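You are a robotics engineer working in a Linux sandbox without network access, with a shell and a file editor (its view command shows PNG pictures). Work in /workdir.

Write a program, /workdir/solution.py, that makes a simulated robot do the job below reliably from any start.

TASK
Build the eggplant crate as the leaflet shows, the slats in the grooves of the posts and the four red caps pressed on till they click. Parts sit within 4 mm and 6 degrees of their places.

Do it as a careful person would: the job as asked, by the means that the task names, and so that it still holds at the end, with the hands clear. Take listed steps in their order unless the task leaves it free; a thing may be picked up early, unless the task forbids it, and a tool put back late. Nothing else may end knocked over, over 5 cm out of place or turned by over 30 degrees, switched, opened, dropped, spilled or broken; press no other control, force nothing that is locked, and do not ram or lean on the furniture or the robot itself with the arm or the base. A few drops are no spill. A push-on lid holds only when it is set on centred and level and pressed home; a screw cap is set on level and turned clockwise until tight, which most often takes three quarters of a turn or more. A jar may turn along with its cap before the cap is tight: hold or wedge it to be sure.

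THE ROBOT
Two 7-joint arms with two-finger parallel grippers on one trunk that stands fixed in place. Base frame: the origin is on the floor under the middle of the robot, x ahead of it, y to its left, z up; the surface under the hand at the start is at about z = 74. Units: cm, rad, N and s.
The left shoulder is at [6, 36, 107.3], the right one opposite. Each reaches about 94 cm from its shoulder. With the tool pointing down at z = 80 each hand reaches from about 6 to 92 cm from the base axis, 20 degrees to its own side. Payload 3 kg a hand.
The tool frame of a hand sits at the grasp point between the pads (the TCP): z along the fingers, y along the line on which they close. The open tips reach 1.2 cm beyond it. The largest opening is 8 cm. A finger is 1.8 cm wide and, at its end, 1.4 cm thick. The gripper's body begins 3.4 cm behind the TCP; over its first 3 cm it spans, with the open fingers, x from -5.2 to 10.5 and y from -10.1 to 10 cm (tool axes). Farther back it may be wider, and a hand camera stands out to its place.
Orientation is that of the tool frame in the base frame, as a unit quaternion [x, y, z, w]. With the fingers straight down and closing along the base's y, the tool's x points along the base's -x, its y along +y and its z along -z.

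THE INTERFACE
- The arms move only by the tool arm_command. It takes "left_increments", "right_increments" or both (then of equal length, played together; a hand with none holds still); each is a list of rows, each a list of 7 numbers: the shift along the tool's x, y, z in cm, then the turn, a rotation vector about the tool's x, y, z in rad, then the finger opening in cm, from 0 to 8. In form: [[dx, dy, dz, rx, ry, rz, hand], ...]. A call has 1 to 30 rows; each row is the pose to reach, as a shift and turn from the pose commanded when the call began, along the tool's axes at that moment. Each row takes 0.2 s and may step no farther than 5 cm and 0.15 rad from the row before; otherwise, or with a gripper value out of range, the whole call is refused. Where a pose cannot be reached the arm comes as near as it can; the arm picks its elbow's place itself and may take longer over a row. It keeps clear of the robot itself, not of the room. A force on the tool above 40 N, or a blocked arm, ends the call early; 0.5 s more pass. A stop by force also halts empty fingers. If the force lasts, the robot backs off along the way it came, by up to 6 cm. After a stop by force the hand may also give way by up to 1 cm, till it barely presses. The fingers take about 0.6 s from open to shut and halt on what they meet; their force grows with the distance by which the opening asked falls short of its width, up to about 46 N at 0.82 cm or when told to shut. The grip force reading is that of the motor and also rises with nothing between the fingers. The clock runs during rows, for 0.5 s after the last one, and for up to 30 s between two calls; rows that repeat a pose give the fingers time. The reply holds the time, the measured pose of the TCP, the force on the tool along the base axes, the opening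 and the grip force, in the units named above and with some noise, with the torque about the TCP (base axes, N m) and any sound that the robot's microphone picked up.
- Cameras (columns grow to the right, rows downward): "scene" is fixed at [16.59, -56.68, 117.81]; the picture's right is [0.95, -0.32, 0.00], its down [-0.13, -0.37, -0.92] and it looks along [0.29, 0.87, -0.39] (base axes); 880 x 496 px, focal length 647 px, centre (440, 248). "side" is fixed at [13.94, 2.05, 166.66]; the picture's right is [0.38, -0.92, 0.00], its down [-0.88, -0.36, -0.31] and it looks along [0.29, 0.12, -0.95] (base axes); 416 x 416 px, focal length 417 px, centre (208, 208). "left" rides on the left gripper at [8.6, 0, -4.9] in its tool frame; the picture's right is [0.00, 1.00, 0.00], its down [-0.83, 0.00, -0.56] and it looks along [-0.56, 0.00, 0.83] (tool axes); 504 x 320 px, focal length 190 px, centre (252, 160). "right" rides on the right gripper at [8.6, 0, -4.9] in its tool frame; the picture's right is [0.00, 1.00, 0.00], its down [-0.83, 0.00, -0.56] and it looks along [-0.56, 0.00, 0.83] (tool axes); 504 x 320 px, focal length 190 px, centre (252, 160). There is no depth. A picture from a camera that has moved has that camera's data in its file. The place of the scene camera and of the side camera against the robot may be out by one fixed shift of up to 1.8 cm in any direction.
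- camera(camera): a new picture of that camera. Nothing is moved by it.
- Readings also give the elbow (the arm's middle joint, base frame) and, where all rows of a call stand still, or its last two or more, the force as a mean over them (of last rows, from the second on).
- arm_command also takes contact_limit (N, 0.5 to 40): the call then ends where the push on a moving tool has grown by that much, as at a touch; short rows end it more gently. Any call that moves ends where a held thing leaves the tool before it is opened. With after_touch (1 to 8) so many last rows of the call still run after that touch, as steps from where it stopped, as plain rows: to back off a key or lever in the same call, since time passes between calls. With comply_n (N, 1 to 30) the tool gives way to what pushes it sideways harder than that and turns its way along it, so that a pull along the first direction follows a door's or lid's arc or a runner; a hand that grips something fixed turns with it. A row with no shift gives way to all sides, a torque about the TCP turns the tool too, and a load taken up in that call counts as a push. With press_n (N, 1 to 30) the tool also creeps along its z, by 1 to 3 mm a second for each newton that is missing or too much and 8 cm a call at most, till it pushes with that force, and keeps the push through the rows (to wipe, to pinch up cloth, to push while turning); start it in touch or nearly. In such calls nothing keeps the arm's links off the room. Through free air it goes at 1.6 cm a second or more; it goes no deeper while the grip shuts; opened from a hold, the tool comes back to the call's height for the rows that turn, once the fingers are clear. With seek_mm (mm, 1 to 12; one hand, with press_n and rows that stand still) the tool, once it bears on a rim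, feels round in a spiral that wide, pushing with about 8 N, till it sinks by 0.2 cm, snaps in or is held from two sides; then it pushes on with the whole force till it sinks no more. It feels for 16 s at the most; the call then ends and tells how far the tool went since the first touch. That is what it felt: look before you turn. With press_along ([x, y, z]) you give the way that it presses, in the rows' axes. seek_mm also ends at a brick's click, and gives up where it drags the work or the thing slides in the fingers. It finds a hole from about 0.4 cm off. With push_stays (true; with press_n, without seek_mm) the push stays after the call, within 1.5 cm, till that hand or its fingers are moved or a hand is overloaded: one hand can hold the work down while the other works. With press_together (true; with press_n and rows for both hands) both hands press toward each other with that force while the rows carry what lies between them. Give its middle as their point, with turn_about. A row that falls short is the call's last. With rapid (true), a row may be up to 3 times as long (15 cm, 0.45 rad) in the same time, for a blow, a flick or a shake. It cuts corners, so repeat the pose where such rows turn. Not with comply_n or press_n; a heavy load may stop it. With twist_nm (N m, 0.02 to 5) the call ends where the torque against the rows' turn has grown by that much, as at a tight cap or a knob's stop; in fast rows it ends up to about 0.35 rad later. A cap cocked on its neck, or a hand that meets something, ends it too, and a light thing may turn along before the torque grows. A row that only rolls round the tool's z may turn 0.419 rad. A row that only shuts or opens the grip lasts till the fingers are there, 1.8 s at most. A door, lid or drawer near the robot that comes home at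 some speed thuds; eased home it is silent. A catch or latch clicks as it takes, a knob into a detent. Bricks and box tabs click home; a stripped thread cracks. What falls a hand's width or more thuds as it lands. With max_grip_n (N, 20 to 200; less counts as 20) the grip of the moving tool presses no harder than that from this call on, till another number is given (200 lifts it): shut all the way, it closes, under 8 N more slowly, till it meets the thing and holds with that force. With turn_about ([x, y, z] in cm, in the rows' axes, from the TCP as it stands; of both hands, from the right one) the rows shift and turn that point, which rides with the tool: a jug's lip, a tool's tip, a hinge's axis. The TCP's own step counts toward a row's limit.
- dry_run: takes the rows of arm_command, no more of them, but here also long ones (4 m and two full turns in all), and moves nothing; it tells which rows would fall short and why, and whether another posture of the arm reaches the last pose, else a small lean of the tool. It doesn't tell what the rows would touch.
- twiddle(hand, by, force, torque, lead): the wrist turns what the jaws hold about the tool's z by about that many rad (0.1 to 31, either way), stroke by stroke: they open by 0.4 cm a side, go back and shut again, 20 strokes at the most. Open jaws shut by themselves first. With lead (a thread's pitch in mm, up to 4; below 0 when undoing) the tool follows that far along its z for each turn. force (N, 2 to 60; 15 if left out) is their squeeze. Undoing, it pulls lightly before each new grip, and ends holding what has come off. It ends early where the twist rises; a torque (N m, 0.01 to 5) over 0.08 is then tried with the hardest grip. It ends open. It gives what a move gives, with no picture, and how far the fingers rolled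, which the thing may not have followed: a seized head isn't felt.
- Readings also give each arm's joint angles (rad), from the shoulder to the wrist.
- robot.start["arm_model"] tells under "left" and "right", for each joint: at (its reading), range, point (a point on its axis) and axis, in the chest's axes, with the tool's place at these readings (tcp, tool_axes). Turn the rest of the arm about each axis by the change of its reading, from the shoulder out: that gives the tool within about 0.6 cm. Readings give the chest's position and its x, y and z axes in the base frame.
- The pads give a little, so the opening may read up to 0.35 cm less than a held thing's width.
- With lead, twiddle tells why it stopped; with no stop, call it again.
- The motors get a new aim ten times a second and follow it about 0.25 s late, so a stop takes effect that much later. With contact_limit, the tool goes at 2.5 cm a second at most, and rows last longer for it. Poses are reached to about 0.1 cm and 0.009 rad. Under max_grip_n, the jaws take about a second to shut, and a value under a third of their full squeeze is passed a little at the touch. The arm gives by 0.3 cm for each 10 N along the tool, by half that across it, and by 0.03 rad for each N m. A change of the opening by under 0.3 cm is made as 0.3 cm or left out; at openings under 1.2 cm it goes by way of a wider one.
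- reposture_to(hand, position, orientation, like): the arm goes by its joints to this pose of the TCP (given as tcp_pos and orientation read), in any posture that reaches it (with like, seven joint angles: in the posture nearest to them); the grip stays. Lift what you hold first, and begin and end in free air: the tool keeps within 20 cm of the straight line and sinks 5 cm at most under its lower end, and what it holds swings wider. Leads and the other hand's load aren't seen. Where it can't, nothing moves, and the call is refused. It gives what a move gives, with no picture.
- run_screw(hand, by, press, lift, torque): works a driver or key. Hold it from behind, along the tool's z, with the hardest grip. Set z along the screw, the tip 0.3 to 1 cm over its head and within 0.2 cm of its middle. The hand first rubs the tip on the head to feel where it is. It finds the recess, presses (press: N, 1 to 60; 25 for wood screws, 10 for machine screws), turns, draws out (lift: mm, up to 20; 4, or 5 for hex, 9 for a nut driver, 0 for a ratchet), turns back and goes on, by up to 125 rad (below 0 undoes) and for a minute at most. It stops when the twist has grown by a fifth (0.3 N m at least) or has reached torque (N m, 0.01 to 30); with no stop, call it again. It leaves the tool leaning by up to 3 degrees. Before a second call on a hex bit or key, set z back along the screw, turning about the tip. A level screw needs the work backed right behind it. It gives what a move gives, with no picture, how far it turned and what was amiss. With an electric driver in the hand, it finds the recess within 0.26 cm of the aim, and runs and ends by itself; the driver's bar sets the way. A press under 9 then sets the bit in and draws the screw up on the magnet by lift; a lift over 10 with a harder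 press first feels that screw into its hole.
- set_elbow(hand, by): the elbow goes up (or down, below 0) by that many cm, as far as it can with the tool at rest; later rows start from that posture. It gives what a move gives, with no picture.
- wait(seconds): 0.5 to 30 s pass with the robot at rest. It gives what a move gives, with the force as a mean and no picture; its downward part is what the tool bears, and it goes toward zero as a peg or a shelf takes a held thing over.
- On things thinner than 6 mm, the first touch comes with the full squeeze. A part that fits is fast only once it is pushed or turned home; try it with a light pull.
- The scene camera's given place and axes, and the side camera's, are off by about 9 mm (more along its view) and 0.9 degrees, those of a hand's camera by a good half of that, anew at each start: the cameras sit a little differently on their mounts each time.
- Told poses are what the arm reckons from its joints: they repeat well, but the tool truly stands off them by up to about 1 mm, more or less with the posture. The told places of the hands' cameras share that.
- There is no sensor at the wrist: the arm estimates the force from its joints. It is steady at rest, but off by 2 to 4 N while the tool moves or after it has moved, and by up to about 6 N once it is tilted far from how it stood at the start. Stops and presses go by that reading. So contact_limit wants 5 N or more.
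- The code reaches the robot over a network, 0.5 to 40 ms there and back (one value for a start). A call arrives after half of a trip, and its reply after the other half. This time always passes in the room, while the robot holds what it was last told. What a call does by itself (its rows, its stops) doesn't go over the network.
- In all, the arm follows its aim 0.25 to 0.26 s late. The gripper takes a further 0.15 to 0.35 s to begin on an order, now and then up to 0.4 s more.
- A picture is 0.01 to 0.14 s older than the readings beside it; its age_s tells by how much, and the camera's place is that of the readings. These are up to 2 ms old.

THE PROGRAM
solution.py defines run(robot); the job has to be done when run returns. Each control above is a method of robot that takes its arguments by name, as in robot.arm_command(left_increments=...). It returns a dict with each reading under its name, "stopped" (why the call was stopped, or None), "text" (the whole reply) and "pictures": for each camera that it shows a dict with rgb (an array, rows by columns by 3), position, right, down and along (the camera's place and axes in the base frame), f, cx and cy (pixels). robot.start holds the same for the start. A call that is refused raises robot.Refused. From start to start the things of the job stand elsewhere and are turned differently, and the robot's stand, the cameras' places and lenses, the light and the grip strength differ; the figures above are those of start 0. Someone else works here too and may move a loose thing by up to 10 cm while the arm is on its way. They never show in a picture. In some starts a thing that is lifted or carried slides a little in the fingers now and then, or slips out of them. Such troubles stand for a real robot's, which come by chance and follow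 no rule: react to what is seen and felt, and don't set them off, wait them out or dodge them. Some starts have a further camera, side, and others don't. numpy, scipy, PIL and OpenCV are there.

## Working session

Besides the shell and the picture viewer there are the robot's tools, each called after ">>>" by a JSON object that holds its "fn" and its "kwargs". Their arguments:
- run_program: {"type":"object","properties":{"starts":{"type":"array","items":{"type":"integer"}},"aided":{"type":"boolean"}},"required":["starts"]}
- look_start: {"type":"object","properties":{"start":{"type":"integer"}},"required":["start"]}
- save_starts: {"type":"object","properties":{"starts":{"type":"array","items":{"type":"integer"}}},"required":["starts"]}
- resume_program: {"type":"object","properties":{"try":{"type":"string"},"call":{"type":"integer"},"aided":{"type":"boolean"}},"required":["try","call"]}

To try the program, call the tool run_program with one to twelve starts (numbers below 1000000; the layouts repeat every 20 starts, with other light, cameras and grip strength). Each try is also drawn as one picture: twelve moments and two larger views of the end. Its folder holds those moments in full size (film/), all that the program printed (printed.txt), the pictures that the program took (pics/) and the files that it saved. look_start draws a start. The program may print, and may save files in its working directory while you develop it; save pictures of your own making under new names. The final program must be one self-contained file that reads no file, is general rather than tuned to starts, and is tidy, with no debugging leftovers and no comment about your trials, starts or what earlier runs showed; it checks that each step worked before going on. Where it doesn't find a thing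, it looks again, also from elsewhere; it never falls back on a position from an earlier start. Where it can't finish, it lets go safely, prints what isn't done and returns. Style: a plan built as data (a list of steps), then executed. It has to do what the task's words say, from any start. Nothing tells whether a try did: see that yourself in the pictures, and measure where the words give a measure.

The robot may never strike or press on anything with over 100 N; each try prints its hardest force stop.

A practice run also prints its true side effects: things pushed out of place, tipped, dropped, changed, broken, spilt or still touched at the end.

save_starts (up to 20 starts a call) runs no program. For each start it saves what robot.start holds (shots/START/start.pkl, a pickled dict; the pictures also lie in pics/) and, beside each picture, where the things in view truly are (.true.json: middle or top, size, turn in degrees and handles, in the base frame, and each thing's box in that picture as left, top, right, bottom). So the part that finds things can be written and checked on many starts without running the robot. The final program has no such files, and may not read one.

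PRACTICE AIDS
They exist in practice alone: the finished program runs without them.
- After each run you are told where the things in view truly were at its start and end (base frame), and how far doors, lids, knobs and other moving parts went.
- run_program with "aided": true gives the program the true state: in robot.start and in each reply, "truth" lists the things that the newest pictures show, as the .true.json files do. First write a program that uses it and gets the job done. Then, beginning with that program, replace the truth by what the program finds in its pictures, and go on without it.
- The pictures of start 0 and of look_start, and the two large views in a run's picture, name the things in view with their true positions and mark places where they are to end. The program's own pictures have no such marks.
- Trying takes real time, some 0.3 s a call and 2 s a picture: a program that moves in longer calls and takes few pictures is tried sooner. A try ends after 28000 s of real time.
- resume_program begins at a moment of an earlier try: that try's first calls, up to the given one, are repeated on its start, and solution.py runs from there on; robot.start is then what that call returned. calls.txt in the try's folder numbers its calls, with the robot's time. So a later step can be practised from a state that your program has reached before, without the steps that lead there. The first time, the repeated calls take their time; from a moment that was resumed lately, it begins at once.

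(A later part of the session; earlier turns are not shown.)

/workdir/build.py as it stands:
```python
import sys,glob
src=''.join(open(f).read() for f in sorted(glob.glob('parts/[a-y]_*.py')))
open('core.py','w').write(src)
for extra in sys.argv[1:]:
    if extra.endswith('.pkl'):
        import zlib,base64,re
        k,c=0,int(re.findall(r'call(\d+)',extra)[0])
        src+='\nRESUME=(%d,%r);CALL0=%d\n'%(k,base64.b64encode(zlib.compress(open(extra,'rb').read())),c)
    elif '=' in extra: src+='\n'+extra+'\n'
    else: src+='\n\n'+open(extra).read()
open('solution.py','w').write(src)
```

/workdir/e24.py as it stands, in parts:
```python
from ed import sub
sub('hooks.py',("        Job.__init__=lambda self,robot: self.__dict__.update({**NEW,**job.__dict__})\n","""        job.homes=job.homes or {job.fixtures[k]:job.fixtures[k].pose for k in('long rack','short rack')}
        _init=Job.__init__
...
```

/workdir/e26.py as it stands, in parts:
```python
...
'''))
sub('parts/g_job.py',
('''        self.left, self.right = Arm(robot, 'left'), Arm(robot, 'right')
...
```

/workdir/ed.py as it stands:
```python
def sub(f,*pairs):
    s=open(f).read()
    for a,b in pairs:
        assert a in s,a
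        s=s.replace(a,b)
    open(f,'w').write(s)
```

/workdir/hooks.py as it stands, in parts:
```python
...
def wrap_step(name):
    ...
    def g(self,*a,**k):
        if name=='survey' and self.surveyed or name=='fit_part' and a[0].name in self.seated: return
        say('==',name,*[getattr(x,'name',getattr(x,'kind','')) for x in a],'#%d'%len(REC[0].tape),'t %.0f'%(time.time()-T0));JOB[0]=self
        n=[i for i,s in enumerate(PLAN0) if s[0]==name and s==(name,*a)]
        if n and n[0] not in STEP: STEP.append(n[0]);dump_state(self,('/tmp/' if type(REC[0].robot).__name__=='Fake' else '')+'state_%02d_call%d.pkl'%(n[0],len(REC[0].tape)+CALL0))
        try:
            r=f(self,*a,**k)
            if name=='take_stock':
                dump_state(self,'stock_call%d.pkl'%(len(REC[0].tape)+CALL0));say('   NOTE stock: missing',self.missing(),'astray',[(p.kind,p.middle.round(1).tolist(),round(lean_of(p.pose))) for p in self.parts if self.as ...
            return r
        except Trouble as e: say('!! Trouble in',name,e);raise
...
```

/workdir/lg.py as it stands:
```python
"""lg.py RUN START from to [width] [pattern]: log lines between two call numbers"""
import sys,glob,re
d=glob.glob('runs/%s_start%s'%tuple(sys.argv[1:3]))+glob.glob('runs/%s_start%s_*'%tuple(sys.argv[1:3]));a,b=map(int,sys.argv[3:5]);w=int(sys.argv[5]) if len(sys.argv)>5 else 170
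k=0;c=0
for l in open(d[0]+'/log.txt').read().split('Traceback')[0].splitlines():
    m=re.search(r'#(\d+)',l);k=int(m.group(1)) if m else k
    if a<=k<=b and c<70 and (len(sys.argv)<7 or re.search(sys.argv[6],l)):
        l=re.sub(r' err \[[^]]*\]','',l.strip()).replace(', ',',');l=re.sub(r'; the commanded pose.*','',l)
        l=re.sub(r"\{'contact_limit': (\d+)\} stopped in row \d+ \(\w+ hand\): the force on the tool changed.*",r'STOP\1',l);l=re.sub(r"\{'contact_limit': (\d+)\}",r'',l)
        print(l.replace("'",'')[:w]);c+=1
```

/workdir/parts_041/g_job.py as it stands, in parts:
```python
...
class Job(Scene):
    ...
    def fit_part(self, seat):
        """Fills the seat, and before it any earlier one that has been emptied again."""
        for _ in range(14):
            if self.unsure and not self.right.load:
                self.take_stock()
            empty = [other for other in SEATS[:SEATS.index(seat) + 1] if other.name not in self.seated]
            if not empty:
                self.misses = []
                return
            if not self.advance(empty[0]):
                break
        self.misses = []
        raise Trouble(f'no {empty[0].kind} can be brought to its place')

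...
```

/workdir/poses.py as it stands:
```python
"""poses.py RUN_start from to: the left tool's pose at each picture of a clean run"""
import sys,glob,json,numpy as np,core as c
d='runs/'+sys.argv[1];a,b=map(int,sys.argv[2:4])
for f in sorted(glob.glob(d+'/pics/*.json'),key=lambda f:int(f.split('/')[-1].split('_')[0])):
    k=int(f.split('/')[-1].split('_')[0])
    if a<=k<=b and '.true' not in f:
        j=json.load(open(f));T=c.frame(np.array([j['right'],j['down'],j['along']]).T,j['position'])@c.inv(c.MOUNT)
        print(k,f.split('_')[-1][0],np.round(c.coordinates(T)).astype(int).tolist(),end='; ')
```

View /workdir/runs/041_start165/film.png

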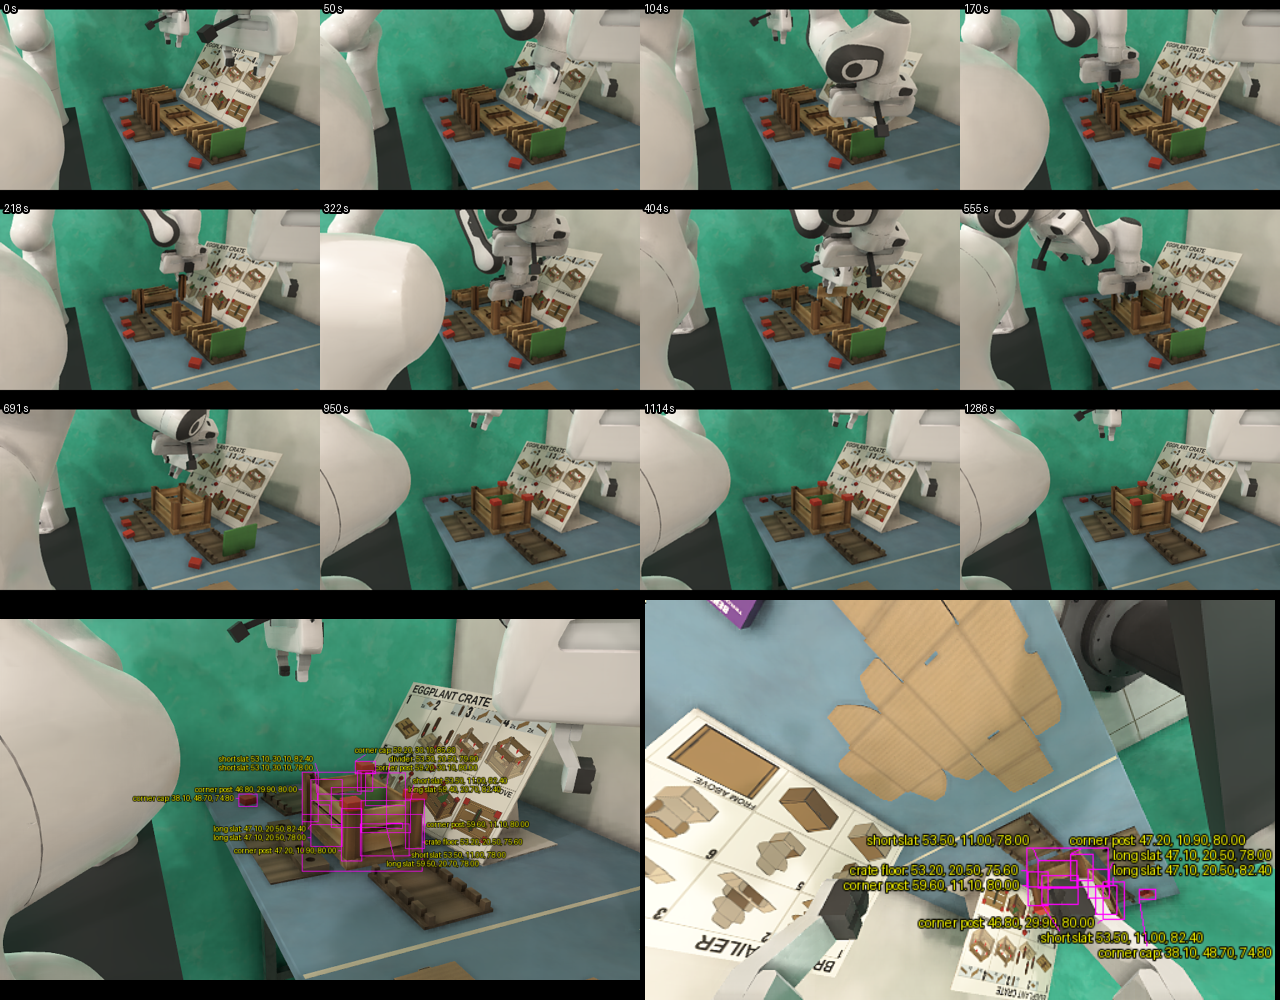

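```bash
cd /workdir && python - <<'EOF'
from ed import sub
sub('parts/g_job.py',('''        """Fills the seat, and before it any earlier one that has been emptied again."""
        for _ in range(14):
''','''        """Fills the seat, and before it any earlier one that has been emptied again."""
        if seat.name in self.seated:
            return
        for _ in range(14):
'''))
sub('hooks.py',("if name=='survey' and self.surveyed or name=='fit_part' and a[0].name in self.seated: return\n","if name=='survey' and self.surveyed or name=='fit_part' and a[0].name in self.seated: return f(self,*a,**k)\n"))
EOF
python poses.py 041_start161 1000 1160 | fold -w 200; echo; python poses.py 041_start165 470 540 | fold -w 200; python build.py hooks.py
```

```text
1000 l [40, 39, 82, -79, 30, 6]; 1006 l [40, 43, 83, -79, 30, 6]; 1009 l [29, 20, 81, -38, 18, 11]; 1017 l [57, 5, 89, 1, 0, 30]; 1018 r [54, -11, 98, 80, 34, -6]; 1025 l [57, 5, 91, 1, 0, 30]; 1030 l
 [54, 5, 93, 0, 0, 10]; 1033 l [57, 5, 94, 65, -18, 9]; 1036 l [55, 9, 93, -60, 4, 3]; 1039 l [59, 8, 93, -120, 8, -5]; 1042 l [56, 5, 94, 180, 0, -25]; 1046 l [44, 18, 110, 0, 0, 20]; 1049 l [60, 18,
 110, 0, 0, 15]; 1052 l [35, -13, 81, -34, 3, 4]; 1062 l [45, 5, 89, 1, -1, 5]; 1063 r [42, -11, 98, 80, 35, -6]; 1069 l [45, 5, 91, 1, 0, 5]; 1073 l [36, -5, 81, -51, 8, 6]; 1082 l [33, 4, 93, 0, 0, 
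10]; 1085 l [36, 4, 94, 65, -18, 9]; 1089 l [34, 7, 93, -60, 4, 3]; 1092 l [38, 6, 93, -120, 9, -5]; 1095 l [35, 4, 94, 180, 0, -25]; 1099 l [44, 18, 110, 0, 0, 20]; 1102 l [60, 18, 110, 0, 0, 15]; 11
05 l [34, -7, 86, 0, 0, 10]; 1108 l [34, -6, 86, 65, -18, 9]; 1111 l [33, -7, 86, -60, 4, 3]; 1114 l [34, -7, 86, -120, 9, -5]; 1117 l [31, -7, 86, -180, 0, -25]; 1121 l [34, -8, 81, -167, -7, 29]; 11
26 l [31, -7, 93, 0, 0, 10]; 1129 l [34, -7, 94, 65, -18, 9]; 1132 l [31, -4, 93, -60, 4, 2]; 1135 l [35, -5, 93, -120, 8, -5]; 1138 l [32, -8, 94, -180, 0, -25]; 1142 l [44, 18, 110, 0, 0, 20]; 1145 
l [60, 18, 110, 0, 0, 15]; 1148 l [34, -8, 86, 0, 0, 10]; 1151 l [34, -6, 86, 65, -18, 9]; 1154 l [33, -7, 86, -60, 4, 3]; 1157 l [34, -7, 86, -120, 9, -5]; 
470 l [60, 11, 91, -178, -1, 30]; 477 l [57, 11, 93, 0, 0, 10]; 480 l [60, 11, 94, 65, -18, 9]; 483 l [57, 15, 93, -60, 4, 2]; 486 l [61, 14, 93, -120, 9, -5]; 489 l [58, 11, 94, 180, 0, -25]; 493 l [
44, 18, 110, 0, 0, 20]; 496 l [60, 18, 110, 0, 0, 15]; 499 l [44, -9, 80, -45, 3, 3]; 508 l [47, 11, 89, 1, 0, 5]; 509 r [45, -5, 98, 80, 34, -6]; 515 l [47, 11, 91, 1, 0, 5]; 519 l [33, 23, 81, 4, -2
, 25]; 528 l [59, 30, 89, 1, 0, 25]; 529 r [57, 14, 98, 80, 34, -6]; 535 l [59, 30, 91, 1, 0, 25]; 
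```

>>> {"fn": "run_program", "kwargs": {"starts": [161,165,163], "aided": true}}

```text
start 161: the program ran to its end; ended at 1032 s after 615 calls; force stops 0; side effects: none; picture: runs/042_start161/film.png
truly, at the start (base frame, cm): crate floor middle [51.1, 14.4, 75.6], turned -89.0 degrees; corner post middle [38.2, 23.8, 80.1], turned -96.0 degrees; corner post middle [37.6, 18.4, 80.1], turned -6.0 degrees; corner post middle [37.1, 13.0, 80.1], turned -96.0 degrees; corner post middle [36.5, 7.7, 80.1], turned 174.0 degrees; long slat middle [47.9, 45.3, 77.0], turned 11.0 degrees; short slat middle [46.8, -1.6, 77.0], turned -4.0 degrees; long slat middle [48.5, 41.9, 77.0], turned 11.0 degrees; short slat middle [46.5, -5.0, 77.0], turned -4.0 degrees; long slat middle [49.2, 38.6, 77.0], turned 11.0 degrees; short slat middle [46.3, -8.3, 77.0], turned -4.0 degrees; long slat middle [49.8, 35.3, 77.0], turned 11.0 degrees; short slat middle [46.0, -11.7, 77.0], turned -4.0 degrees; divider middle [45.8, -15.1, 78.9], turned -4.0 degrees; corner cap middle [33.7, 32.8, 74.8], turned 101.0 degrees; corner cap middle [29.5, 19.9, 75.2], turned -40.0 degrees
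truly, at the end (base frame, cm): crate floor middle [51.2, 14.4, 75.6], turned -89.0 degrees; corner post middle [57.2, 24.0, 80.0], turned -179.0 degrees; corner post middle [45.3, 4.7, 80.0], turned 1.0 degrees; corner post middle [44.8, 23.7, 80.0], turned -88.0 degrees; corner post middle [57.7, 5.0, 80.0], turned 91.0 degrees; long slat middle [45.0, 14.1, 82.4], turned -89.0 degrees; short slat middle [51.5, 4.8, 78.0], turned 1.0 degrees; long slat middle [57.4, 14.5, 82.4], turned -89.0 degrees; short slat middle [50.9, 23.9, 78.0], turned 2.0 degrees; long slat middle [45.0, 14.1, 78.0], turned -88.0 degrees; short slat middle [51.0, 23.9, 82.4], turned -179.0 degrees; long slat middle [57.4, 14.4, 78.0], turned -89.0 degrees; short slat middle [51.4, 4.9, 82.4], turned -178.0 degrees; divider middle [51.2, 14.4, 79.9], turned 2.0 degrees; corner cap middle [44.8, 23.7, 85.6], turned 92.0 degrees; corner cap middle [57.7, 5.0, 85.6], turned 1.0 degrees
time 1595

start 165: the program ran to its end; ended at 1061 s after 624 calls; force stops 0; side effects: none; picture: runs/042_start165/film.png
truly, at the start (base frame, cm): crate floor middle [53.1, 20.0, 75.6], turned -88.0 degrees; corner post middle [40.2, 28.4, 80.1], turned -90.0 degrees; corner post middle [40.2, 23.0, 80.1], turned 0.0 degrees; corner post middle [40.2, 17.6, 80.1], turned -90.0 degrees; corner post middle [40.3, 12.2, 80.1], turned -180.0 degrees; long slat middle [51.1, 50.0, 77.0], turned 8.0 degrees; short slat middle [54.3, 4.7, 77.0], turned 1.0 degrees; long slat middle [51.6, 46.6, 77.0], turned 8.0 degrees; short slat middle [54.4, 1.3, 77.0], turned 1.0 degrees; long slat middle [52.0, 43.2, 77.0], turned 8.0 degrees; short slat middle [54.4, -2.1, 77.0], turned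 1.0 degrees; long slat middle [52.5, 39.9, 77.0], turned 8.0 degrees; short slat middle [54.5, -5.5, 77.0], turned 1.0 degrees; divider middle [54.5, -8.9, 78.9], turned 1.0 degrees; corner cap middle [32.7, 22.7, 75.2], turned 94.0 degrees; corner cap middle [38.1, 48.7, 74.8], turned -164.0 degrees
truly, at the end (base frame, cm): crate floor middle [53.3, 20.1, 75.6], turned -88.0 degrees; corner post middle [46.8, 29.3, 80.0], turned -88.0 degrees; corner post middle [59.9, 10.8, 80.0], turned 92.0 degrees; corner post middle [47.5, 10.3, 80.0], turned 2.0 degrees; corner post middle [59.2, 29.8, 80.0], turned -178.0 degrees; long slat middle [47.1, 19.8, 82.4], turned -88.0 degrees; short slat middle [53.7, 10.6, 78.0], turned 2.0 degrees; long slat middle [59.5, 20.4, 82.4], turned -88.0 degrees; short slat middle [53.1, 29.6, 78.0], turned 2.0 degrees; long slat middle [47.1, 19.9, 78.0], turned -88.0 degrees; short slat middle [53.0, 29.6, 82.4], turned -178.0 degrees; long slat middle [59.5, 20.4, 78.0], turned -88.0 degrees; short slat middle [53.7, 10.6, 82.4], turned -178.0 degrees; divider middle [53.3, 20.1, 79.9], turned 2.0 degrees; corner cap middle [59.2, 29.8, 85.6], turned 92.0 degrees; corner cap middle [46.8, 29.3, 85.6], turned -178.0 degrees
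Mishap: the left hand has no free way
Mishap: the left hand has no free way
time 1565

start 163: the program ran to its end; ended at 996 s after 531 calls; force stops 0; side effects: none; picture: runs/042_start163/film.png
truly, at the start (base frame, cm): crate floor middle [58.2, 21.5, 75.6], turned -87.0 degrees; corner post middle [42.0, 29.8, 80.1], turned -79.0 degrees; corner post middle [43.0, 24.5, 80.1], turned 11.0 degrees; corner post middle [44.0, 19.2, 80.1], turned -79.0 degrees; corner post middle [45.0, 13.9, 80.1], turned -169.0 degrees; long slat middle [49.4, 50.7, 77.0], turned 23.0 degrees; short slat middle [49.4, 4.4, 77.0], turned 9.0 degrees; long slat middle [50.8, 47.6, 77.0], turned 23.0 degrees; short slat middle [50.0, 1.0, 77.0], turned 9.0 degrees; long slat middle [52.1, 44.5, 77.0], turned 23.0 degrees; short slat middle [50.5, -2.3, 77.0], turned 9.0 degrees; long slat middle [53.4, 41.3, 77.0], turned 23.0 degrees; short slat middle [51.1, -5.7, 77.0], turned 9.0 degrees; divider middle [51.6, -9.0, 78.9], turned 9.0 degrees; corner cap middle [36.3, 39.9, 74.8], turned 145.0 degrees; corner cap middle [39.1, -2.5, 74.8], turned -55.0 degrees
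truly, at the end (base frame, cm): crate floor middle [58.5, 21.5, 75.6], turned -88.0 degrees; corner post middle [65.2, 12.2, 80.0], turned 92.0 degrees; corner post middle [52.8, 11.8, 80.0], turned 2.0 degrees; corner post middle [52.0, 30.7, 80.0], turned -87.0 degrees; corner post middle [64.4, 31.2, 80.0], turned -177.0 degrees; long slat middle [64.8, 21.7, 82.4], turned -88.0 degrees; short slat middle [58.2, 31.0, 78.0], turned 2.0 degrees; long slat middle [64.8, 21.7, 78.0], turned -88.0 degrees; short slat middle [59.0, 12.0, 78.0], turned 2.0 degrees; long slat middle [52.4, 21.2, 82.4], turned -88.0 degrees; short slat middle [58.2, 31.0, 82.4], turned 2.0 degrees; long slat middle [52.4, 21.2, 78.0], turned -88.0 degrees; short slat middle [59.0, 12.0, 82.4], turned 2.0 degrees; divider middle [58.6, 21.5, 79.9], turned 2.0 degrees; corner cap middle [52.8, 11.8, 85.6], turned -179.0 degrees; corner cap middle [64.4, 31.2, 85.6], turned -88.0 degrees
time 1509
```

```bash
cd /workdir && python lg.py 042 165 440 630 170 'NOTE|==|choose|!!|swing' | head -40; echo; python lg.py 042 161 330 520 150 'NOTE|==|choose|!!|swing|#\d+ l' | head -48; ls runs/042_start161 | grep -E "state_(1[3-9]|2)|stock" | tr '\n' ' '; ls runs/042_start165 | grep -E "state_(1[5-9]|2)|stock" | tr '\n' ' '
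```

```text
== fit_part (divider,) #446 t 1103
choose 0.0 (divider,) w0.7   divider (59.06 -8.73 74.75|1.2 1.1 0.1) at [59,-9,82,1,0,6] put [53,20,83,2,0,5] open 2.4 0.0s
== restore_racks #465 t 1162
== slide long rack  #465 t 1163
== fit_part (cap,-1,-1) #475 t 1180
NOTE   choose 2.1 (cap,-1,-1) w3.1   cap (31.60 14.18 74.24|14.0 -10.4 -1.8) at [31,14,76,13,-7,19] put [60,11,86,-88,30,1] open 4.4 5.1s
== take_stock #493 t 1242
NOTE stock: missing [] astray []
== fit_part (cap,-1,1) #517 t 1275
choose 1.2 (cap,-1,1) w3.1   cap (44.25 -8.78 74.00|44.9 -0.0 -0.0) at [44,-9,76,-45,4,4] put [47,11,86,-89,5,0] open 4.6 0.7s
#528 swing right 1 [-0.9,-0.7,0.6] -> [-0.7,-0.7,0.4] ey -24
== fit_part (cap,1,-1) #539 t 1345
choose 1.8 (cap,1,-1) w3.1   cap (32.69 22.73 74.38|3.6 -0.0 0.0) at [33,23,76,4,-2,25] put [59,30,86,2,-1,25] open 4.6 0.4s
== fit_part (cap,1,1) #558 t 1410
choose 8.3 (cap,1,1) w3.1   cap (38.21 48.74 74.00|15.3 -0.0 0.0) at [38,49,76,-157,18,-41] put [47,29,86,92,-45,-1] open 4.9 0.1s
#562 swing left 1 [0.3,-0.0,0.1] -> [0.3,-0.0,0.1] ey 33
!! Trouble in fit_part the left hand has no free way
== recover #562 t 1422
== take_stock #562 t 1422
NOTE stock: missing [] astray []
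== restore_racks #581 t 1449
== fit_part (cap,1,1) #581 t 1449
choose 16.3 (cap,1,1) w3.1   cap (38.21 48.74 74.00|15.3 -0.0 0.0) at [38,49,76,-157,18,-41] put [47,29,86,92,-45,-2] open 4.9 0.1s
#584 swing left 1 [0.2,-0.0,0.2] -> [0.2,-0.0,0.2] ey 33
!! Trouble in fit_part the left hand has no free way
== recover #584 t 1459
== take_stock #584 t 1459
NOTE stock: missing [] astray []
== restore_racks #603 t 1489
== fit_part (cap,1,1) #603 t 1489
choose: none []
NOTE   choose 6.3 (cap,1,1) w3.1  shallow cap (38.21 48.74 74.00|15.3 -0.0 0.0) at [38,49,76,-75,19,5] put [47,29,87,-88,20,1] open 4.4 1.4s
== restore_racks #621 t 1558
== clear_hands #621 t 1558

#331 l (52.97 17.92 104.13|-44.8 10.0 -0.0) w 2.18 F [1.28,1.17,0.56] ey 33
#332 swing left 1 [1.2,-0.0,-0.8] -> [1.2,-0.0,-0.8] ey 33
#334 l (42.16 -11.22 83.13|166.4 9.7 -5.1) w 2.18 F [2.14,-0.74,1.15] ey 16
#336 l (42.35 -11.30 78.28|166.4 9.7 -5.0) w 2.18 F [0.78,0.36,1.7] ey 14 
#337 l (42.34 -11.30 78.29|166.4 9.7 -5.0) w 0.7 F [0.73,0.38,1.9] ey 14
#338 l (42.32 -11.30 80.75|166.4 9.7 -5.1) w 0.7 F [0.99,1.32,0.57] ey 14
#340 l (42.35 -11.24 85.67|166.4 9.7 -5.0) w 0.7 F [3.09,0.41,-0.01] ey 17
#341 swing left 1 [1.2,0.5,-0.3] -> [1.4,0.5,-0.5] ey 15
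#359 l (42.48 -11.26 85.71|166.4 9.7 -5.0) w 0.7 F [2.82,1.08,0.46] ey 15
#360 swing left 1 [1.4,0.5,-0.5] -> [1.6,0.5,-0.6] ey 14
#378 l (53.00 18.06 103.92|-45.0 10.0 -0.2) w 0.62 F [1.15,-0.18,1.91] ey 22
#380 swing left 2 [1.9,0.4,-1.6] -> [0.6,-0.0,-0.2] ey 33
#382 l (54.36 5.04 91.22|1.2 9.9 0.1) w 0.62 F [0.44,1.43,2.25] ey 25
#384 swing right 1 [2.1,0.8,-2.4] -> [2.2,0.7,-2.5] ey -20
#389 l (54.31 4.95 89.55|2.0 14.2 0.1) w 0.62 F [0.4,1.61,1.01] ey 24
#391 l (54.33 5.02 83.71|1.6 10.0 -0.3) w 0.62 F [0.44,0.41,3.41] ey 23 
#392 l (54.32 4.99 83.62|1.6 10.0 -0.3) w 1.83 F [0.45,0.97,1.97] ey 23
#393 l (54.22 5.01 89.58|1.6 10.0 -0.3) w 1.83 F [-0.52,1.2,1.08] ey 25
== fit_part (short slat,1,1) #395 t 1050
choose 5.6 (short slat,1,1) w0.7   short slat (46.05 -8.30 74.81|-12.8 0.3 0.2) at [44,-8,78,167,2,-16] put [53,24,84,2,0,15] open 2.2 0.9s
#398 l (54.25 5.03 89.63|1.6 10.0 -0.3) w 2.22 F [-0.46,0.71,0.71] ey 25
#399 swing left 1 [0.7,0.4,-0.2] -> [1.0,0.4,-0.5] ey 21
#409 l (54.17 4.96 89.64|1.6 10.4 -0.1) w 2.22 F [0.39,0.79,1.86] ey 21
#410 swing left 1 [1.0,0.4,-0.5] -> [1.3,0.5,-0.8] ey 18
#421 l (53.00 17.95 104.01|-44.8 10.1 0.1) w 2.22 F [1.61,1.11,2.5] ey 33
#422 swing left 1 [1.3,-0.0,-0.9] -> [1.3,-0.0,-0.9] ey 33
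#424 l (43.49 -8.04 83.31|165.8 14.9 -5.1) w 2.22 F [1.98,0.9,1.15] ey 16
#426 l (43.57 -8.04 78.33|165.9 14.8 -5.1) w 2.22 F [1.41,0.26,2.67] ey 14 
#427 l (43.58 -8.03 78.34|166.0 14.9 -5.2) w 0.62 F [1.58,0.69,3.02] ey 14
#428 l (43.53 -8.09 80.78|165.9 14.8 -5.1) w 0.62 F [0.69,1.08,0.65] ey 15
#429 l (43.55 -8.07 82.37|165.8 14.6 -5.1) w 0.62 F [1.32,1.96,1.1] ey 16
#431 swing left 2 [1.3,0.5,-0.4] -> [0.7,0.5,0.1] ey 21
#449 l (43.64 -8.12 82.33|166.0 14.4 -5.2) w 0.62 F [1.9,1.06,1.51] ey 21
#450 swing left 1 [0.7,0.5,0.1] -> [0.5,0.5,0.4] ey 23
#469 l (53.01 17.95 104.06|-45.2 10.0 -0.1) w 0.62 F [-0.73,1.09,2.0] ey 33
#470 swing left 1 [0.1,-0.0,0.3] -> [0.1,-0.0,0.3] ey 33
#472 l (53.18 24.05 91.27|1.7 15.2 -0.0) w 0.62 F [-1.14,2.36,1.44] ey 34
#477 l (53.40 24.01 89.55|1.8 19.1 0.1) w 0.62 F [-0.66,1.97,2.18] ey 34
#479 l (53.30 23.97 83.79|1.7 15.3 0.0) w 0.62 F [1.01,0.82,2.09] ey 34 
#480 l (53.30 23.97 83.78|1.7 15.3 0.0) w 1.83 F [0.91,0.87,1.68] ey 34
#481 l (53.30 24.03 89.77|1.7 15.3 0.0) w 1.83 F [-0.77,1.5,0.4] ey 34
== fit_part (divider,) #483 t 1206
choose 0.1 (divider,) w0.7   divider (48.99 -15.94 74.79|-12.6 0.5 -0.2) at [49,-16,82,-13,1,5] put [51,14,83,2,0,5] open 2.4 0.1s
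#486 l (49.14 -15.90 87.28|-12.5 5.5 -0.0) w 2.42 F [1.31,0.63,0.94] ey 19
#488 l (48.98 -16.00 82.25|-12.0 5.4 0.1) w 2.42 F [0.75,-0.74,1.65] ey 18 
#489 l (48.98 -16.00 82.24|-12.0 5.4 0.1) w 0.7 F [0.86,-0.81,1.73] ey 18
#490 l (48.97 -15.99 84.80|-12.0 5.4 0.1) w 0.7 F [0.73,-0.6,1.01] ey 19
#492 l (51.06 14.48 95.19|1.5 4.7 -0.1) w 0.7 F [1.05,0.42,2.04] ey 32
state_13_call483.pkl state_14_call502.pkl state_15_call512.pkl state_16_call554.pkl state_17_call573.pkl state_18_call596.pkl state_20_call613.pkl stock_call554.pkl state_15_call475.pkl state_16_call517.pkl state_17_call539.pkl state_18_call558.pkl state_20_call621.pkl stock_call517.pkl stock_call581.pkl stock_call603.pkl 
```

```bash
cd /workdir && cat dev.py | head -60 | cut -c1-200
```

```text
from core import *
import pickle,glob,time
def overlay(view, things, zoom=3, crop=None, scenery=None):
    im = cv2.resize(view.rgb, None, fx=zoom, fy=zoom, interpolation=cv2.INTER_CUBIC).clip(0, 255).astype(np.uint8)
    for t in things:
        e=Edges(view,t,scenery or things)
        for p, oo in zip(e.pixels, e.outline):
            u = ((p + 0.5) * zoom - 0.5) * 16
            cv2.circle(im, (int(u[0]), int(u[1])), 10, (255, 0, 255) if oo else (0, 255, 255), -1, cv2.LINE_AA, 4)
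    if crop is not None:
        x0,y0,x1,y1=[int(c*zoom) for c in crop]; im=im[max(y0,0):y1,max(x0,0):x1]
    return im
def save(im,name='v/a.png'): cv2.imwrite(name, np.clip(im,0,255).astype(np.uint8)[..., ::-1])
def tile(ims,cols):
    h=max(i.shape[0] for i in ims);w=max(i.shape[1] for i in ims)
    ims=[np.pad(i,((0,h-i.shape[0]),(0,w-i.shape[1]),(0,0))) for i in ims]
    ims+=[ims[0]*0]*(-len(ims)%cols)
    return np.vstack([np.hstack(ims[k:k+cols]) for k in range(0,len(ims),cols)])
def edge_report(views,things,scenery,minn=15,key=None):
    acc={}
    for v in views:
      for t in things:
        m=Edges(v,t,scenery).search(3)
        if len(m.index)<3: continue
        M=inv(v.pose)@t.pose;p=t.shape.points[m.index];q=apply(M,p);n=m.normals
        b=(v.focal/q[:,2:]*np.c_[n,-(n*q[:,:2]).sum(1)/q[:,2]])@M[:3,:3]
        for e in np.unique(t.shape.edge[m.index]):
            s=t.shape.edge[m.index]==e
            A=acc.setdefault((t.kind,e),[t.shape,[],[],[]]);A[1].append(b[s]);A[2].append(m.offset[s]);A[3].append(m.weight[s])
    for (kind,e),(sh,b,r,w) in acc.items():
        b,r,w=np.vstack(b),np.concatenate(r),np.concatenate(w)
        if w.sum()<minn: continue
        x=np.zeros(3)
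        for c in (2,1,0.6,0.6,0.6):
            ww=w/(1+((r-b@x)/c)**2)**2
            H=b.T@(b*ww[:,None]);x=np.linalg.solve(H+np.eye(3)*30,b.T@(ww*r))
        sd=np.sqrt(np.diag(np.linalg.inv(H+np.eye(3)*30)))
        P=sh.points[sh.edge==e];mid=P.mean(0);ax=np.argmax(abs(sh.tangents[sh.edge==e][0]))
        if key and not key(mid,ax,x): continue
        print(kind,' '.join('%s=%.2f%+.2f%s'%('xyz'[a],mid[a],x[a],'?' if sd[a]>0.03 else '') if a!=ax else '(%.1f)'%mid[a] for a in range(3)),'n',int(w.sum()))

import json
from PIL import Image
import os
class Run:
    def __init__(s,d):
        s.d=d=(glob.glob('runs/'+d)+glob.glob('runs/'+d+'*'))[0];s.start,s.tape=pickle.load(open(d+'/tape.pkl','rb'))
        s.snaps=pickle.load(open(d+'/snaps.pkl','rb')) if os.path.exists(d+'/snaps.pkl') else {}
        files=sorted((f for f in glob.glob(d+'/pics/*.png') if not os.path.basename(f).startswith('000_')),key=lambda f:int(os.path.basename(f).split('_')[0]))
        s.calls=[k+1 for k,t in enumerate(s.tape) if t[0]=='camera'];s.files=dict(zip(s.calls,files[-len(s.calls):]))
    def view(s,k,lens=None):
        n=s.snaps.get(k,{});side=s.tape[k-1][1]['camera']
        p=dict(s.tape[k-1][2]['pictures'][side]);p['rgb']=np.array(Image.open(s.files[k]).convert('RGB'))
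        if lens is None: lens=Lens();lens.error=n.get('lens',np.eye(4))
        v=View(p,lens,n.get('width',8),Thing('hand',n['other'][0],hand_shape(round(n['other'][1],1))) if 'other' in n else None);v.truth=s.tape[k-1][2].get('truth');v.things=[Thing(*t) for t in n.get(
        v.load=v.things[n['load']] if n.get('load') is not None else None;v.hold=n.get('hold');v.k=k
        return v
def P(T):
    return '(%.2f %.2f %.2f|%.1f %.1f %.1f)'%(*T[:3,3],*Rotation.from_matrix(T[:3,:3]).as_euler('ZYX',degrees=True))
def D(T):
```

```bash
cd /workdir && python lg.py 042 161 505 620 170 'NOTE|==|choose|!!' | head -20; python poses.py 041_start161 1160 1260 | fold -w 200; sed -n 60,100p dev.py | cut -c1-220
```

```text
== fit_part (cap,-1,-1) #512 t 1279
NOTE   choose 2.8 (cap,-1,-1) w3.1   cap (29.57 19.88 74.45|50.3 -5.7 -8.3) at [29,20,76,-39,17,12] put [58,5,86,1,-1,28] open 4.4 5.2s
== take_stock #530 t 1350
NOTE stock: missing [] astray []
== fit_part (cap,-1,1) #554 t 1384
choose 1.2 (cap,-1,1) w3.1   cap (35.02 -12.91 74.00|55.6 -0.0 -0.0) at [35,-13,76,-34,3,4] put [45,5,86,1,0,5] open 4.6 0.7s
== fit_part (cap,1,-1) #573 t 1444
choose 1.4 (cap,1,-1) w3.1   cap (35.66 -4.75 74.00|39.0 -0.0 0.0) at [36,-5,76,-51,8,6] put [57,24,86,-89,10,0] open 4.6 1.3s
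== fit_part (cap,1,1) #596 t 1526
choose 2.3 (cap,1,1) w3.1   cap (33.68 32.81 74.00|11.1 -0.0 0.0) at [34,33,76,-71,28,10] put [45,24,86,-89,30,0] open 4.9 0.4s
== restore_racks #613 t 1591
== clear_hands #613 t 1591
1161 l [31, -8, 86, -180, 0, -25]; 1164 l [34, -8, 81, -166, -7, 29]; 1172 l [30, -14, 78, -150, 30, -51]; 1173 r [37, -29, 88, 110, 33, 12]; def D(T):
    d=untwist(T);return '[%.2f %.2f %.2f|%.1f %.1f %.1f]'%(*d[:3],*np.degrees(d[3:]))
class _Rob:
    def __init__(s,start): s.start=start
def state(run,step):
    import core
    f=glob.glob('runs/%s/state_%02d_*'%(run,step))[0]
    class U(pickle.Unpickler):
        def persistent_load(s,p): return getattr(core,p[1]) if p[0]=='c' else SHAPES[p[1]] if p[0]=='s' else None
    return U(open(f,'rb')).load()
def stock(run,call):
    import core
    f='runs/%s/stock_call%d.pkl'%(run,call)
    class U(pickle.Unpickler):
        def persistent_load(s,p): return getattr(core,p[1]) if p[0]=='c' else SHAPES[p[1]] if p[0]=='s' else None
    j=U(open(f,'rb')).load();j.left.chain.wall=j.right.chain.wall=j.wall
    return j
def show(j,r):
    if not r.part: return 'NONE'
    return ' '.join(map(str,('%.1f'%r.cost,r.seat.name,r.seat.cost,'w%.1f'%r.grip.width,'firm' if r.grip.firm else 'rough',np.round(coordinates(r.part.pose@r.grip.approach)).astype(int).tolist(),np.round(coordinates(j.se
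```

```bash
cd /workdir && python build.py hooks.py runs/042_start161/state_17_call573.pkl "REREAD=True" "MAX_MISHAPS=3"; tail -3 solution.py | cut -c1-100
```

```text
REREAD=True

MAX_MISHAPS=3
```

>>> {"fn": "resume_program", "kwargs": {"try": "041_start161", "call": 1123, "aided": true}}

```text
start 161: the program ran to its end; ended at 1408 s after 16 calls; force stops 0; side effects: none; picture: runs/043_start161/film.png
truly, at the start (base frame, cm): crate floor middle [51.1, 14.4, 75.6], turned -89.0 degrees; corner post middle [38.2, 23.8, 80.1], turned -96.0 degrees; corner post middle [37.6, 18.4, 80.1], turned -6.0 degrees; corner post middle [37.1, 13.0, 80.1], turned -96.0 degrees; corner post middle [36.5, 7.7, 80.1], turned 174.0 degrees; long slat middle [47.9, 45.3, 77.0], turned 11.0 degrees; short slat middle [46.8, -1.6, 77.0], turned -4.0 degrees; long slat middle [48.5, 41.9, 77.0], turned 11.0 degrees; short slat middle [46.5, -5.0, 77.0], turned -4.0 degrees; long slat middle [49.2, 38.6, 77.0], turned 11.0 degrees; short slat middle [46.3, -8.3, 77.0], turned -4.0 degrees; long slat middle [49.8, 35.3, 77.0], turned 11.0 degrees; short slat middle [46.0, -11.7, 77.0], turned -4.0 degrees; divider middle [45.8, -15.1, 78.9], turned -4.0 degrees; corner cap middle [33.7, 32.8, 74.8], turned 101.0 degrees; corner cap middle [29.5, 19.9, 75.2], turned -40.0 degrees
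truly, at the end (base frame, cm): crate floor middle [51.0, 14.4, 75.6], turned -89.0 degrees; corner post middle [57.1, 24.1, 80.0], turned -180.0 degrees; corner post middle [45.0, 4.8, 80.0], turned 1.0 degrees; corner post middle [44.7, 23.9, 80.0], turned -89.0 degrees; corner post middle [57.4, 5.0, 80.0], turned 91.0 degrees; long slat middle [44.9, 14.3, 82.4], turned -89.0 degrees; short slat middle [51.2, 4.9, 78.0], turned 1.0 degrees; long slat middle [57.2, 14.5, 82.4], turned -89.0 degrees; short slat middle [50.9, 24.0, 78.0], turned 1.0 degrees; long slat middle [44.9, 14.2, 78.0], turned -89.0 degrees; short slat middle [50.8, 24.0, 82.4], turned -179.0 degrees; long slat middle [57.2, 14.5, 78.0], turned -89.0 degrees; short slat middle [51.2, 4.9, 82.4], turned -179.0 degrees; divider middle [51.1, 14.5, 79.9], turned 1.0 degrees; corner cap middle [33.7, 32.8, 74.8], turned 101.0 degrees; corner cap middle [57.4, 5.0, 85.6], turned 1.0 degrees
Mishap: the left hand stopped on its way
Mishap: the left hand stopped on its way
Mishap: the left hand stopped on its way
Not done: cap, cap
time 1919
```

```bash
cd /workdir && python - <<'EOF'
import pickle
st,tape=pickle.load(open('runs/043_start161/tape.pkl','rb'))
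print({k:v for k,v in st.items() if k.startswith('left') })
for i,(n,k,r) in enumerate(tape[:8]):
    t=[l for l in r['text'].split('\n') if not l.startswith(('right','chest','clock','truth','left_wrist','left_grip','left_ori','left joints','left_mean'))]
    print(i+1,n,[ (a,len(b)) for a,b in k.items() if isinstance(b,list)],'|'.join(t)[:700]);print()
EOF
```

```text
{'left_tcp_pos': [30.26, -13.93, 80.84], 'left_orientation': [0.843, 0.226, 0.471, -0.131], 'left_ft_force': [5.3, 1.6, 0.7], 'left_wrist_torque': [0.03, 0.25, 0.03], 'left_grip_width': 4.21, 'left_gripper_force': 0.2, 'left_joint angles': [0.876, 0.806, 0.581, 1.862, -1.297, 1.56, -0.45], 'left_elbow': [20.19, 11.89, 124.21], 'left hand out of reach, approached as far as the arm can': 'row 5 (row 5: the arm would meet the other arm; short by 0.6 cm and 0.0 rad)', "left joints allow a turn about the tool's z of": [1.92, -2.443]}
1 arm_command [('left_increments', 7)] left_tcp_pos: [30.24, -13.94, 80.82]|left_ft_force: [5.1, 1.5, 0.7]|left_joint angles: [0.878, 0.806, 0.581, 1.861, -1.297, 1.56, -0.45]|left_elbow: [20.19, 11.89, 124.21]|left hand out of reach, approached as far as the arm can: row 1 (row 1: the arm would meet the other arm; short by 1.2 cm and 0.0 rad)

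2 arm_command [('right_increments', 14)] left_tcp_pos: [30.25, -13.94, 80.82]|left_ft_force: [5.9, 1.5, 1.7]|left_joint angles: [0.878, 0.806, 0.581, 1.861, -1.297, 1.56, -0.45]|left_elbow: [20.19, 11.89, 124.21]

3 dry_run [('left_increments', 18)] left hand would fall short: row 1, 2, 3, 4, 5, 6, 7, 8, 9, 10, 11, 12, 13, 14, 15, 16, 17, 18 (row 1: the arm would meet the other arm; short by 0.5 cm and 0.0 rad; another posture of the arm reaches the last pose)

4 arm_command [('left_increments', 7)] left_tcp_pos: [30.24, -13.92, 83.04]|left_ft_force: [3.7, 2.8, 1.6]|left_joint angles: [0.866, 0.756, 0.595, 1.883, -1.274, 1.567, -0.475]|left_elbow: [19.7, 12.7, 125.6]|left hand out of reach, approached as far as the arm can: row 1 (row 1: the arm would meet the other arm; short by 0.5 cm and 0.0 rad)

5 arm_command [('left_increments', 3)] left_tcp_pos: [30.24, -13.92, 83.04]|left_ft_force: [3.8, 2.8, 1.6]|left_joint angles: [0.866, 0.756, 0.595, 1.883, -1.274, 1.567, -0.475]|left_elbow: [19.7, 12.7, 125.6]|left hand out of reach, approached as far as the arm can: row 1 (row 1: the arm would meet the other arm; short by 0.5 cm and 0.0 rad)

6 arm_command [('left_increments', 7)] left_tcp_pos: [30.24, -13.92, 83.04]|left_ft_force: [3.8, 2.7, 1.7]|left_joint angles: [0.866, 0.756, 0.595, 1.883, -1.274, 1.567, -0.475]|left_elbow: [19.7, 12.7, 125.6]|left hand out of reach, approached as far as the arm can: row 1 (row 1: the arm would meet the other arm; short by 1.2 cm and 0.0 rad)

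7 dry_run [('left_increments', 17)] left hand would fall short: row 1, 2, 3, 4, 5, 6, 7, 8, 9, 10, 11, 12, 13, 14, 15, 16, 17 (row 1: the arm would meet the other arm; short by 5.7 cm and 0.0 rad; another posture of the arm reaches the last pose)

8 arm_command [('left_increments', 6)] left_tcp_pos: [30.24, -13.92, 83.04]|left_ft_force: [3.7, 2.7, 1.6]|left_joint angles: [0.866, 0.756, 0.595, 1.883, -1.274, 1.567, -0.475]|left_elbow: [19.7, 12.7, 125.6]|left hand out of reach, approached as far as the arm can: row 1 (row 1: the arm would meet the other arm; short by 2.9 cm and 0.0 rad)
```

```bash
cd /workdir && python - <<'EOF'
import pickle,numpy as np
st,tape=pickle.load(open('runs/043_start161/tape.pkl','rb'))
for r in (st,tape[1][2]): print({k:v for k,v in r.items() if k in('right_tcp_pos','right_joint angles','right_elbow')})
print(st['arm_model']['right']['range'], st['arm_model']['right']['point'])
import glob
# right arm posture at the parked pose, over runs
for d in sorted(glob.glob('runs/042*')+glob.glob('runs/033*'))[:15]:
    st,tape=pickle.load(open(d+'/tape.pkl','rb'));out=[];last=None
    for n,k,r in tape:
        if n=='arm_command' and 'right_increments' in k and np.linalg.norm(np.subtract(r['right_tcp_pos'],(42,-42,106)))<1:
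            j=np.array(r['right_joint angles'])[[0,1,2]].round(1).tolist();out.append((j,np.round(r['right_elbow']).astype(int).tolist()))
    e=np.array([o[1] for o in out])
    print(d[5:],len(out),'first',out[0],'last',out[-1],'max ey',e[:,1].max(),'min ez',e[:,2].min())
EOF
```

```text
{'right_tcp_pos': [36.63, -28.88, 87.8], 'right_joint angles': [2.225, 0.225, -2.201, 2.803, 0.942, 0.995, -2.681], 'right_elbow': [9.92, -30.12, 139.2]}
{'right_tcp_pos': [42.06, -42.07, 105.91], 'right_joint angles': [2.033, 0.848, -2.365, 2.646, 0.773, 1.255, -1.679], 'right_elbow': [2.4, -15.69, 132.6]}
[[-2.86234, 2.86234], [-1.72788, 1.72788], [-2.86234, 2.86234], [0.10472, 3.03687], [-2.86234, 2.86234], [-0.57596, 3.12414], [-3.64774, 2.07694]] [[6.0, -36.0, 0.0], [6.0, -36.0, 0.0], [13.74, -35.01, 30.62], [21.55, -33.31, 28.59], [57.29, -25.4, 14.34], [57.29, -25.4, 14.34], [65.87, -23.45, 3.64]]
033_start129 26 first ([0.3, -0.7, -0.5], [-7, -44, 136]) last ([0.4, -0.8, -0.6], [-7, -48, 135]) max ey -44 min ez 134
033_start133 29 first ([0.1, -0.6, -0.3], [-6, -39, 137]) last ([-0.3, -0.6, 0.1], [-5, -32, 138]) max ey -32 min ez 123
033_start136 18 first ([0.1, -0.6, -0.3], [-6, -40, 137]) last ([0.9, -1.1, -1.0], [-5, -61, 125]) max ey -39 min ez 123
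033_start137 22 first ([0.1, -0.6, -0.3], [-6, -40, 137]) last ([1.0, -1.3, -1.0], [-3, -65, 118]) max ey -40 min ez 116
033_start138 23 first ([0.3, -0.7, -0.5], [-7, -45, 136]) last ([0.7, -0.9, -0.9], [-7, -55, 131]) max ey -44 min ez 116
033_start139 25 first ([0.1, -0.6, -0.3], [-6, -40, 137]) last ([0.9, -1.1, -1.0], [-5, -61, 125]) max ey -40 min ez 116
033_start140 23 first ([0.1, -0.6, -0.3], [-6, -40, 137]) last ([2.1, 0.8, -2.4], [1, -18, 134]) max ey -14 min ez 131
033_start141 22 first ([0.0, -0.6, -0.3], [-6, -39, 138]) last ([2.2, 0.8, -2.5], [0, -20, 135]) max ey -15 min ez 132
033_start142 30 first ([0.3, -0.7, -0.5], [-7, -44, 136]) last ([-0.8, -0.7, 0.6], [-1, -22, 136]) max ey -22 min ez 116
033_start143 23 first ([0.1, -0.6, -0.3], [-6, -40, 137]) last ([0.5, -0.8, -0.7], [-7, -50, 134]) max ey -40 min ez 116
033_start144 21 first ([0.1, -0.6, -0.4], [-6, -41, 137]) last ([-0.4, -0.6, 0.2], [-4, -29, 138]) max ey -28 min ez 137
033_start145 23 first ([0.2, -0.7, -0.4], [-6, -41, 137]) last ([-0.8, -0.7, 0.6], [-1, -21, 136]) max ey -21 min ez 135
042_start161 22 first ([-0.0, -0.6, -0.2], [-6, -38, 138]) last ([2.2, 0.8, -2.5], [0, -19, 134]) max ey -14 min ez 132
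042_start163 23 first ([0.0, -0.6, -0.3], [-6, -39, 138]) last ([1.1, -1.4, -1.0], [-2, -66, 116]) max ey -19 min ez 116
042_start165 22 first ([0.2, -0.7, -0.4], [-7, -42, 137]) last ([-0.8, -0.7, 0.5], [-2, -23, 136]) max ey -21 min ez 135
```

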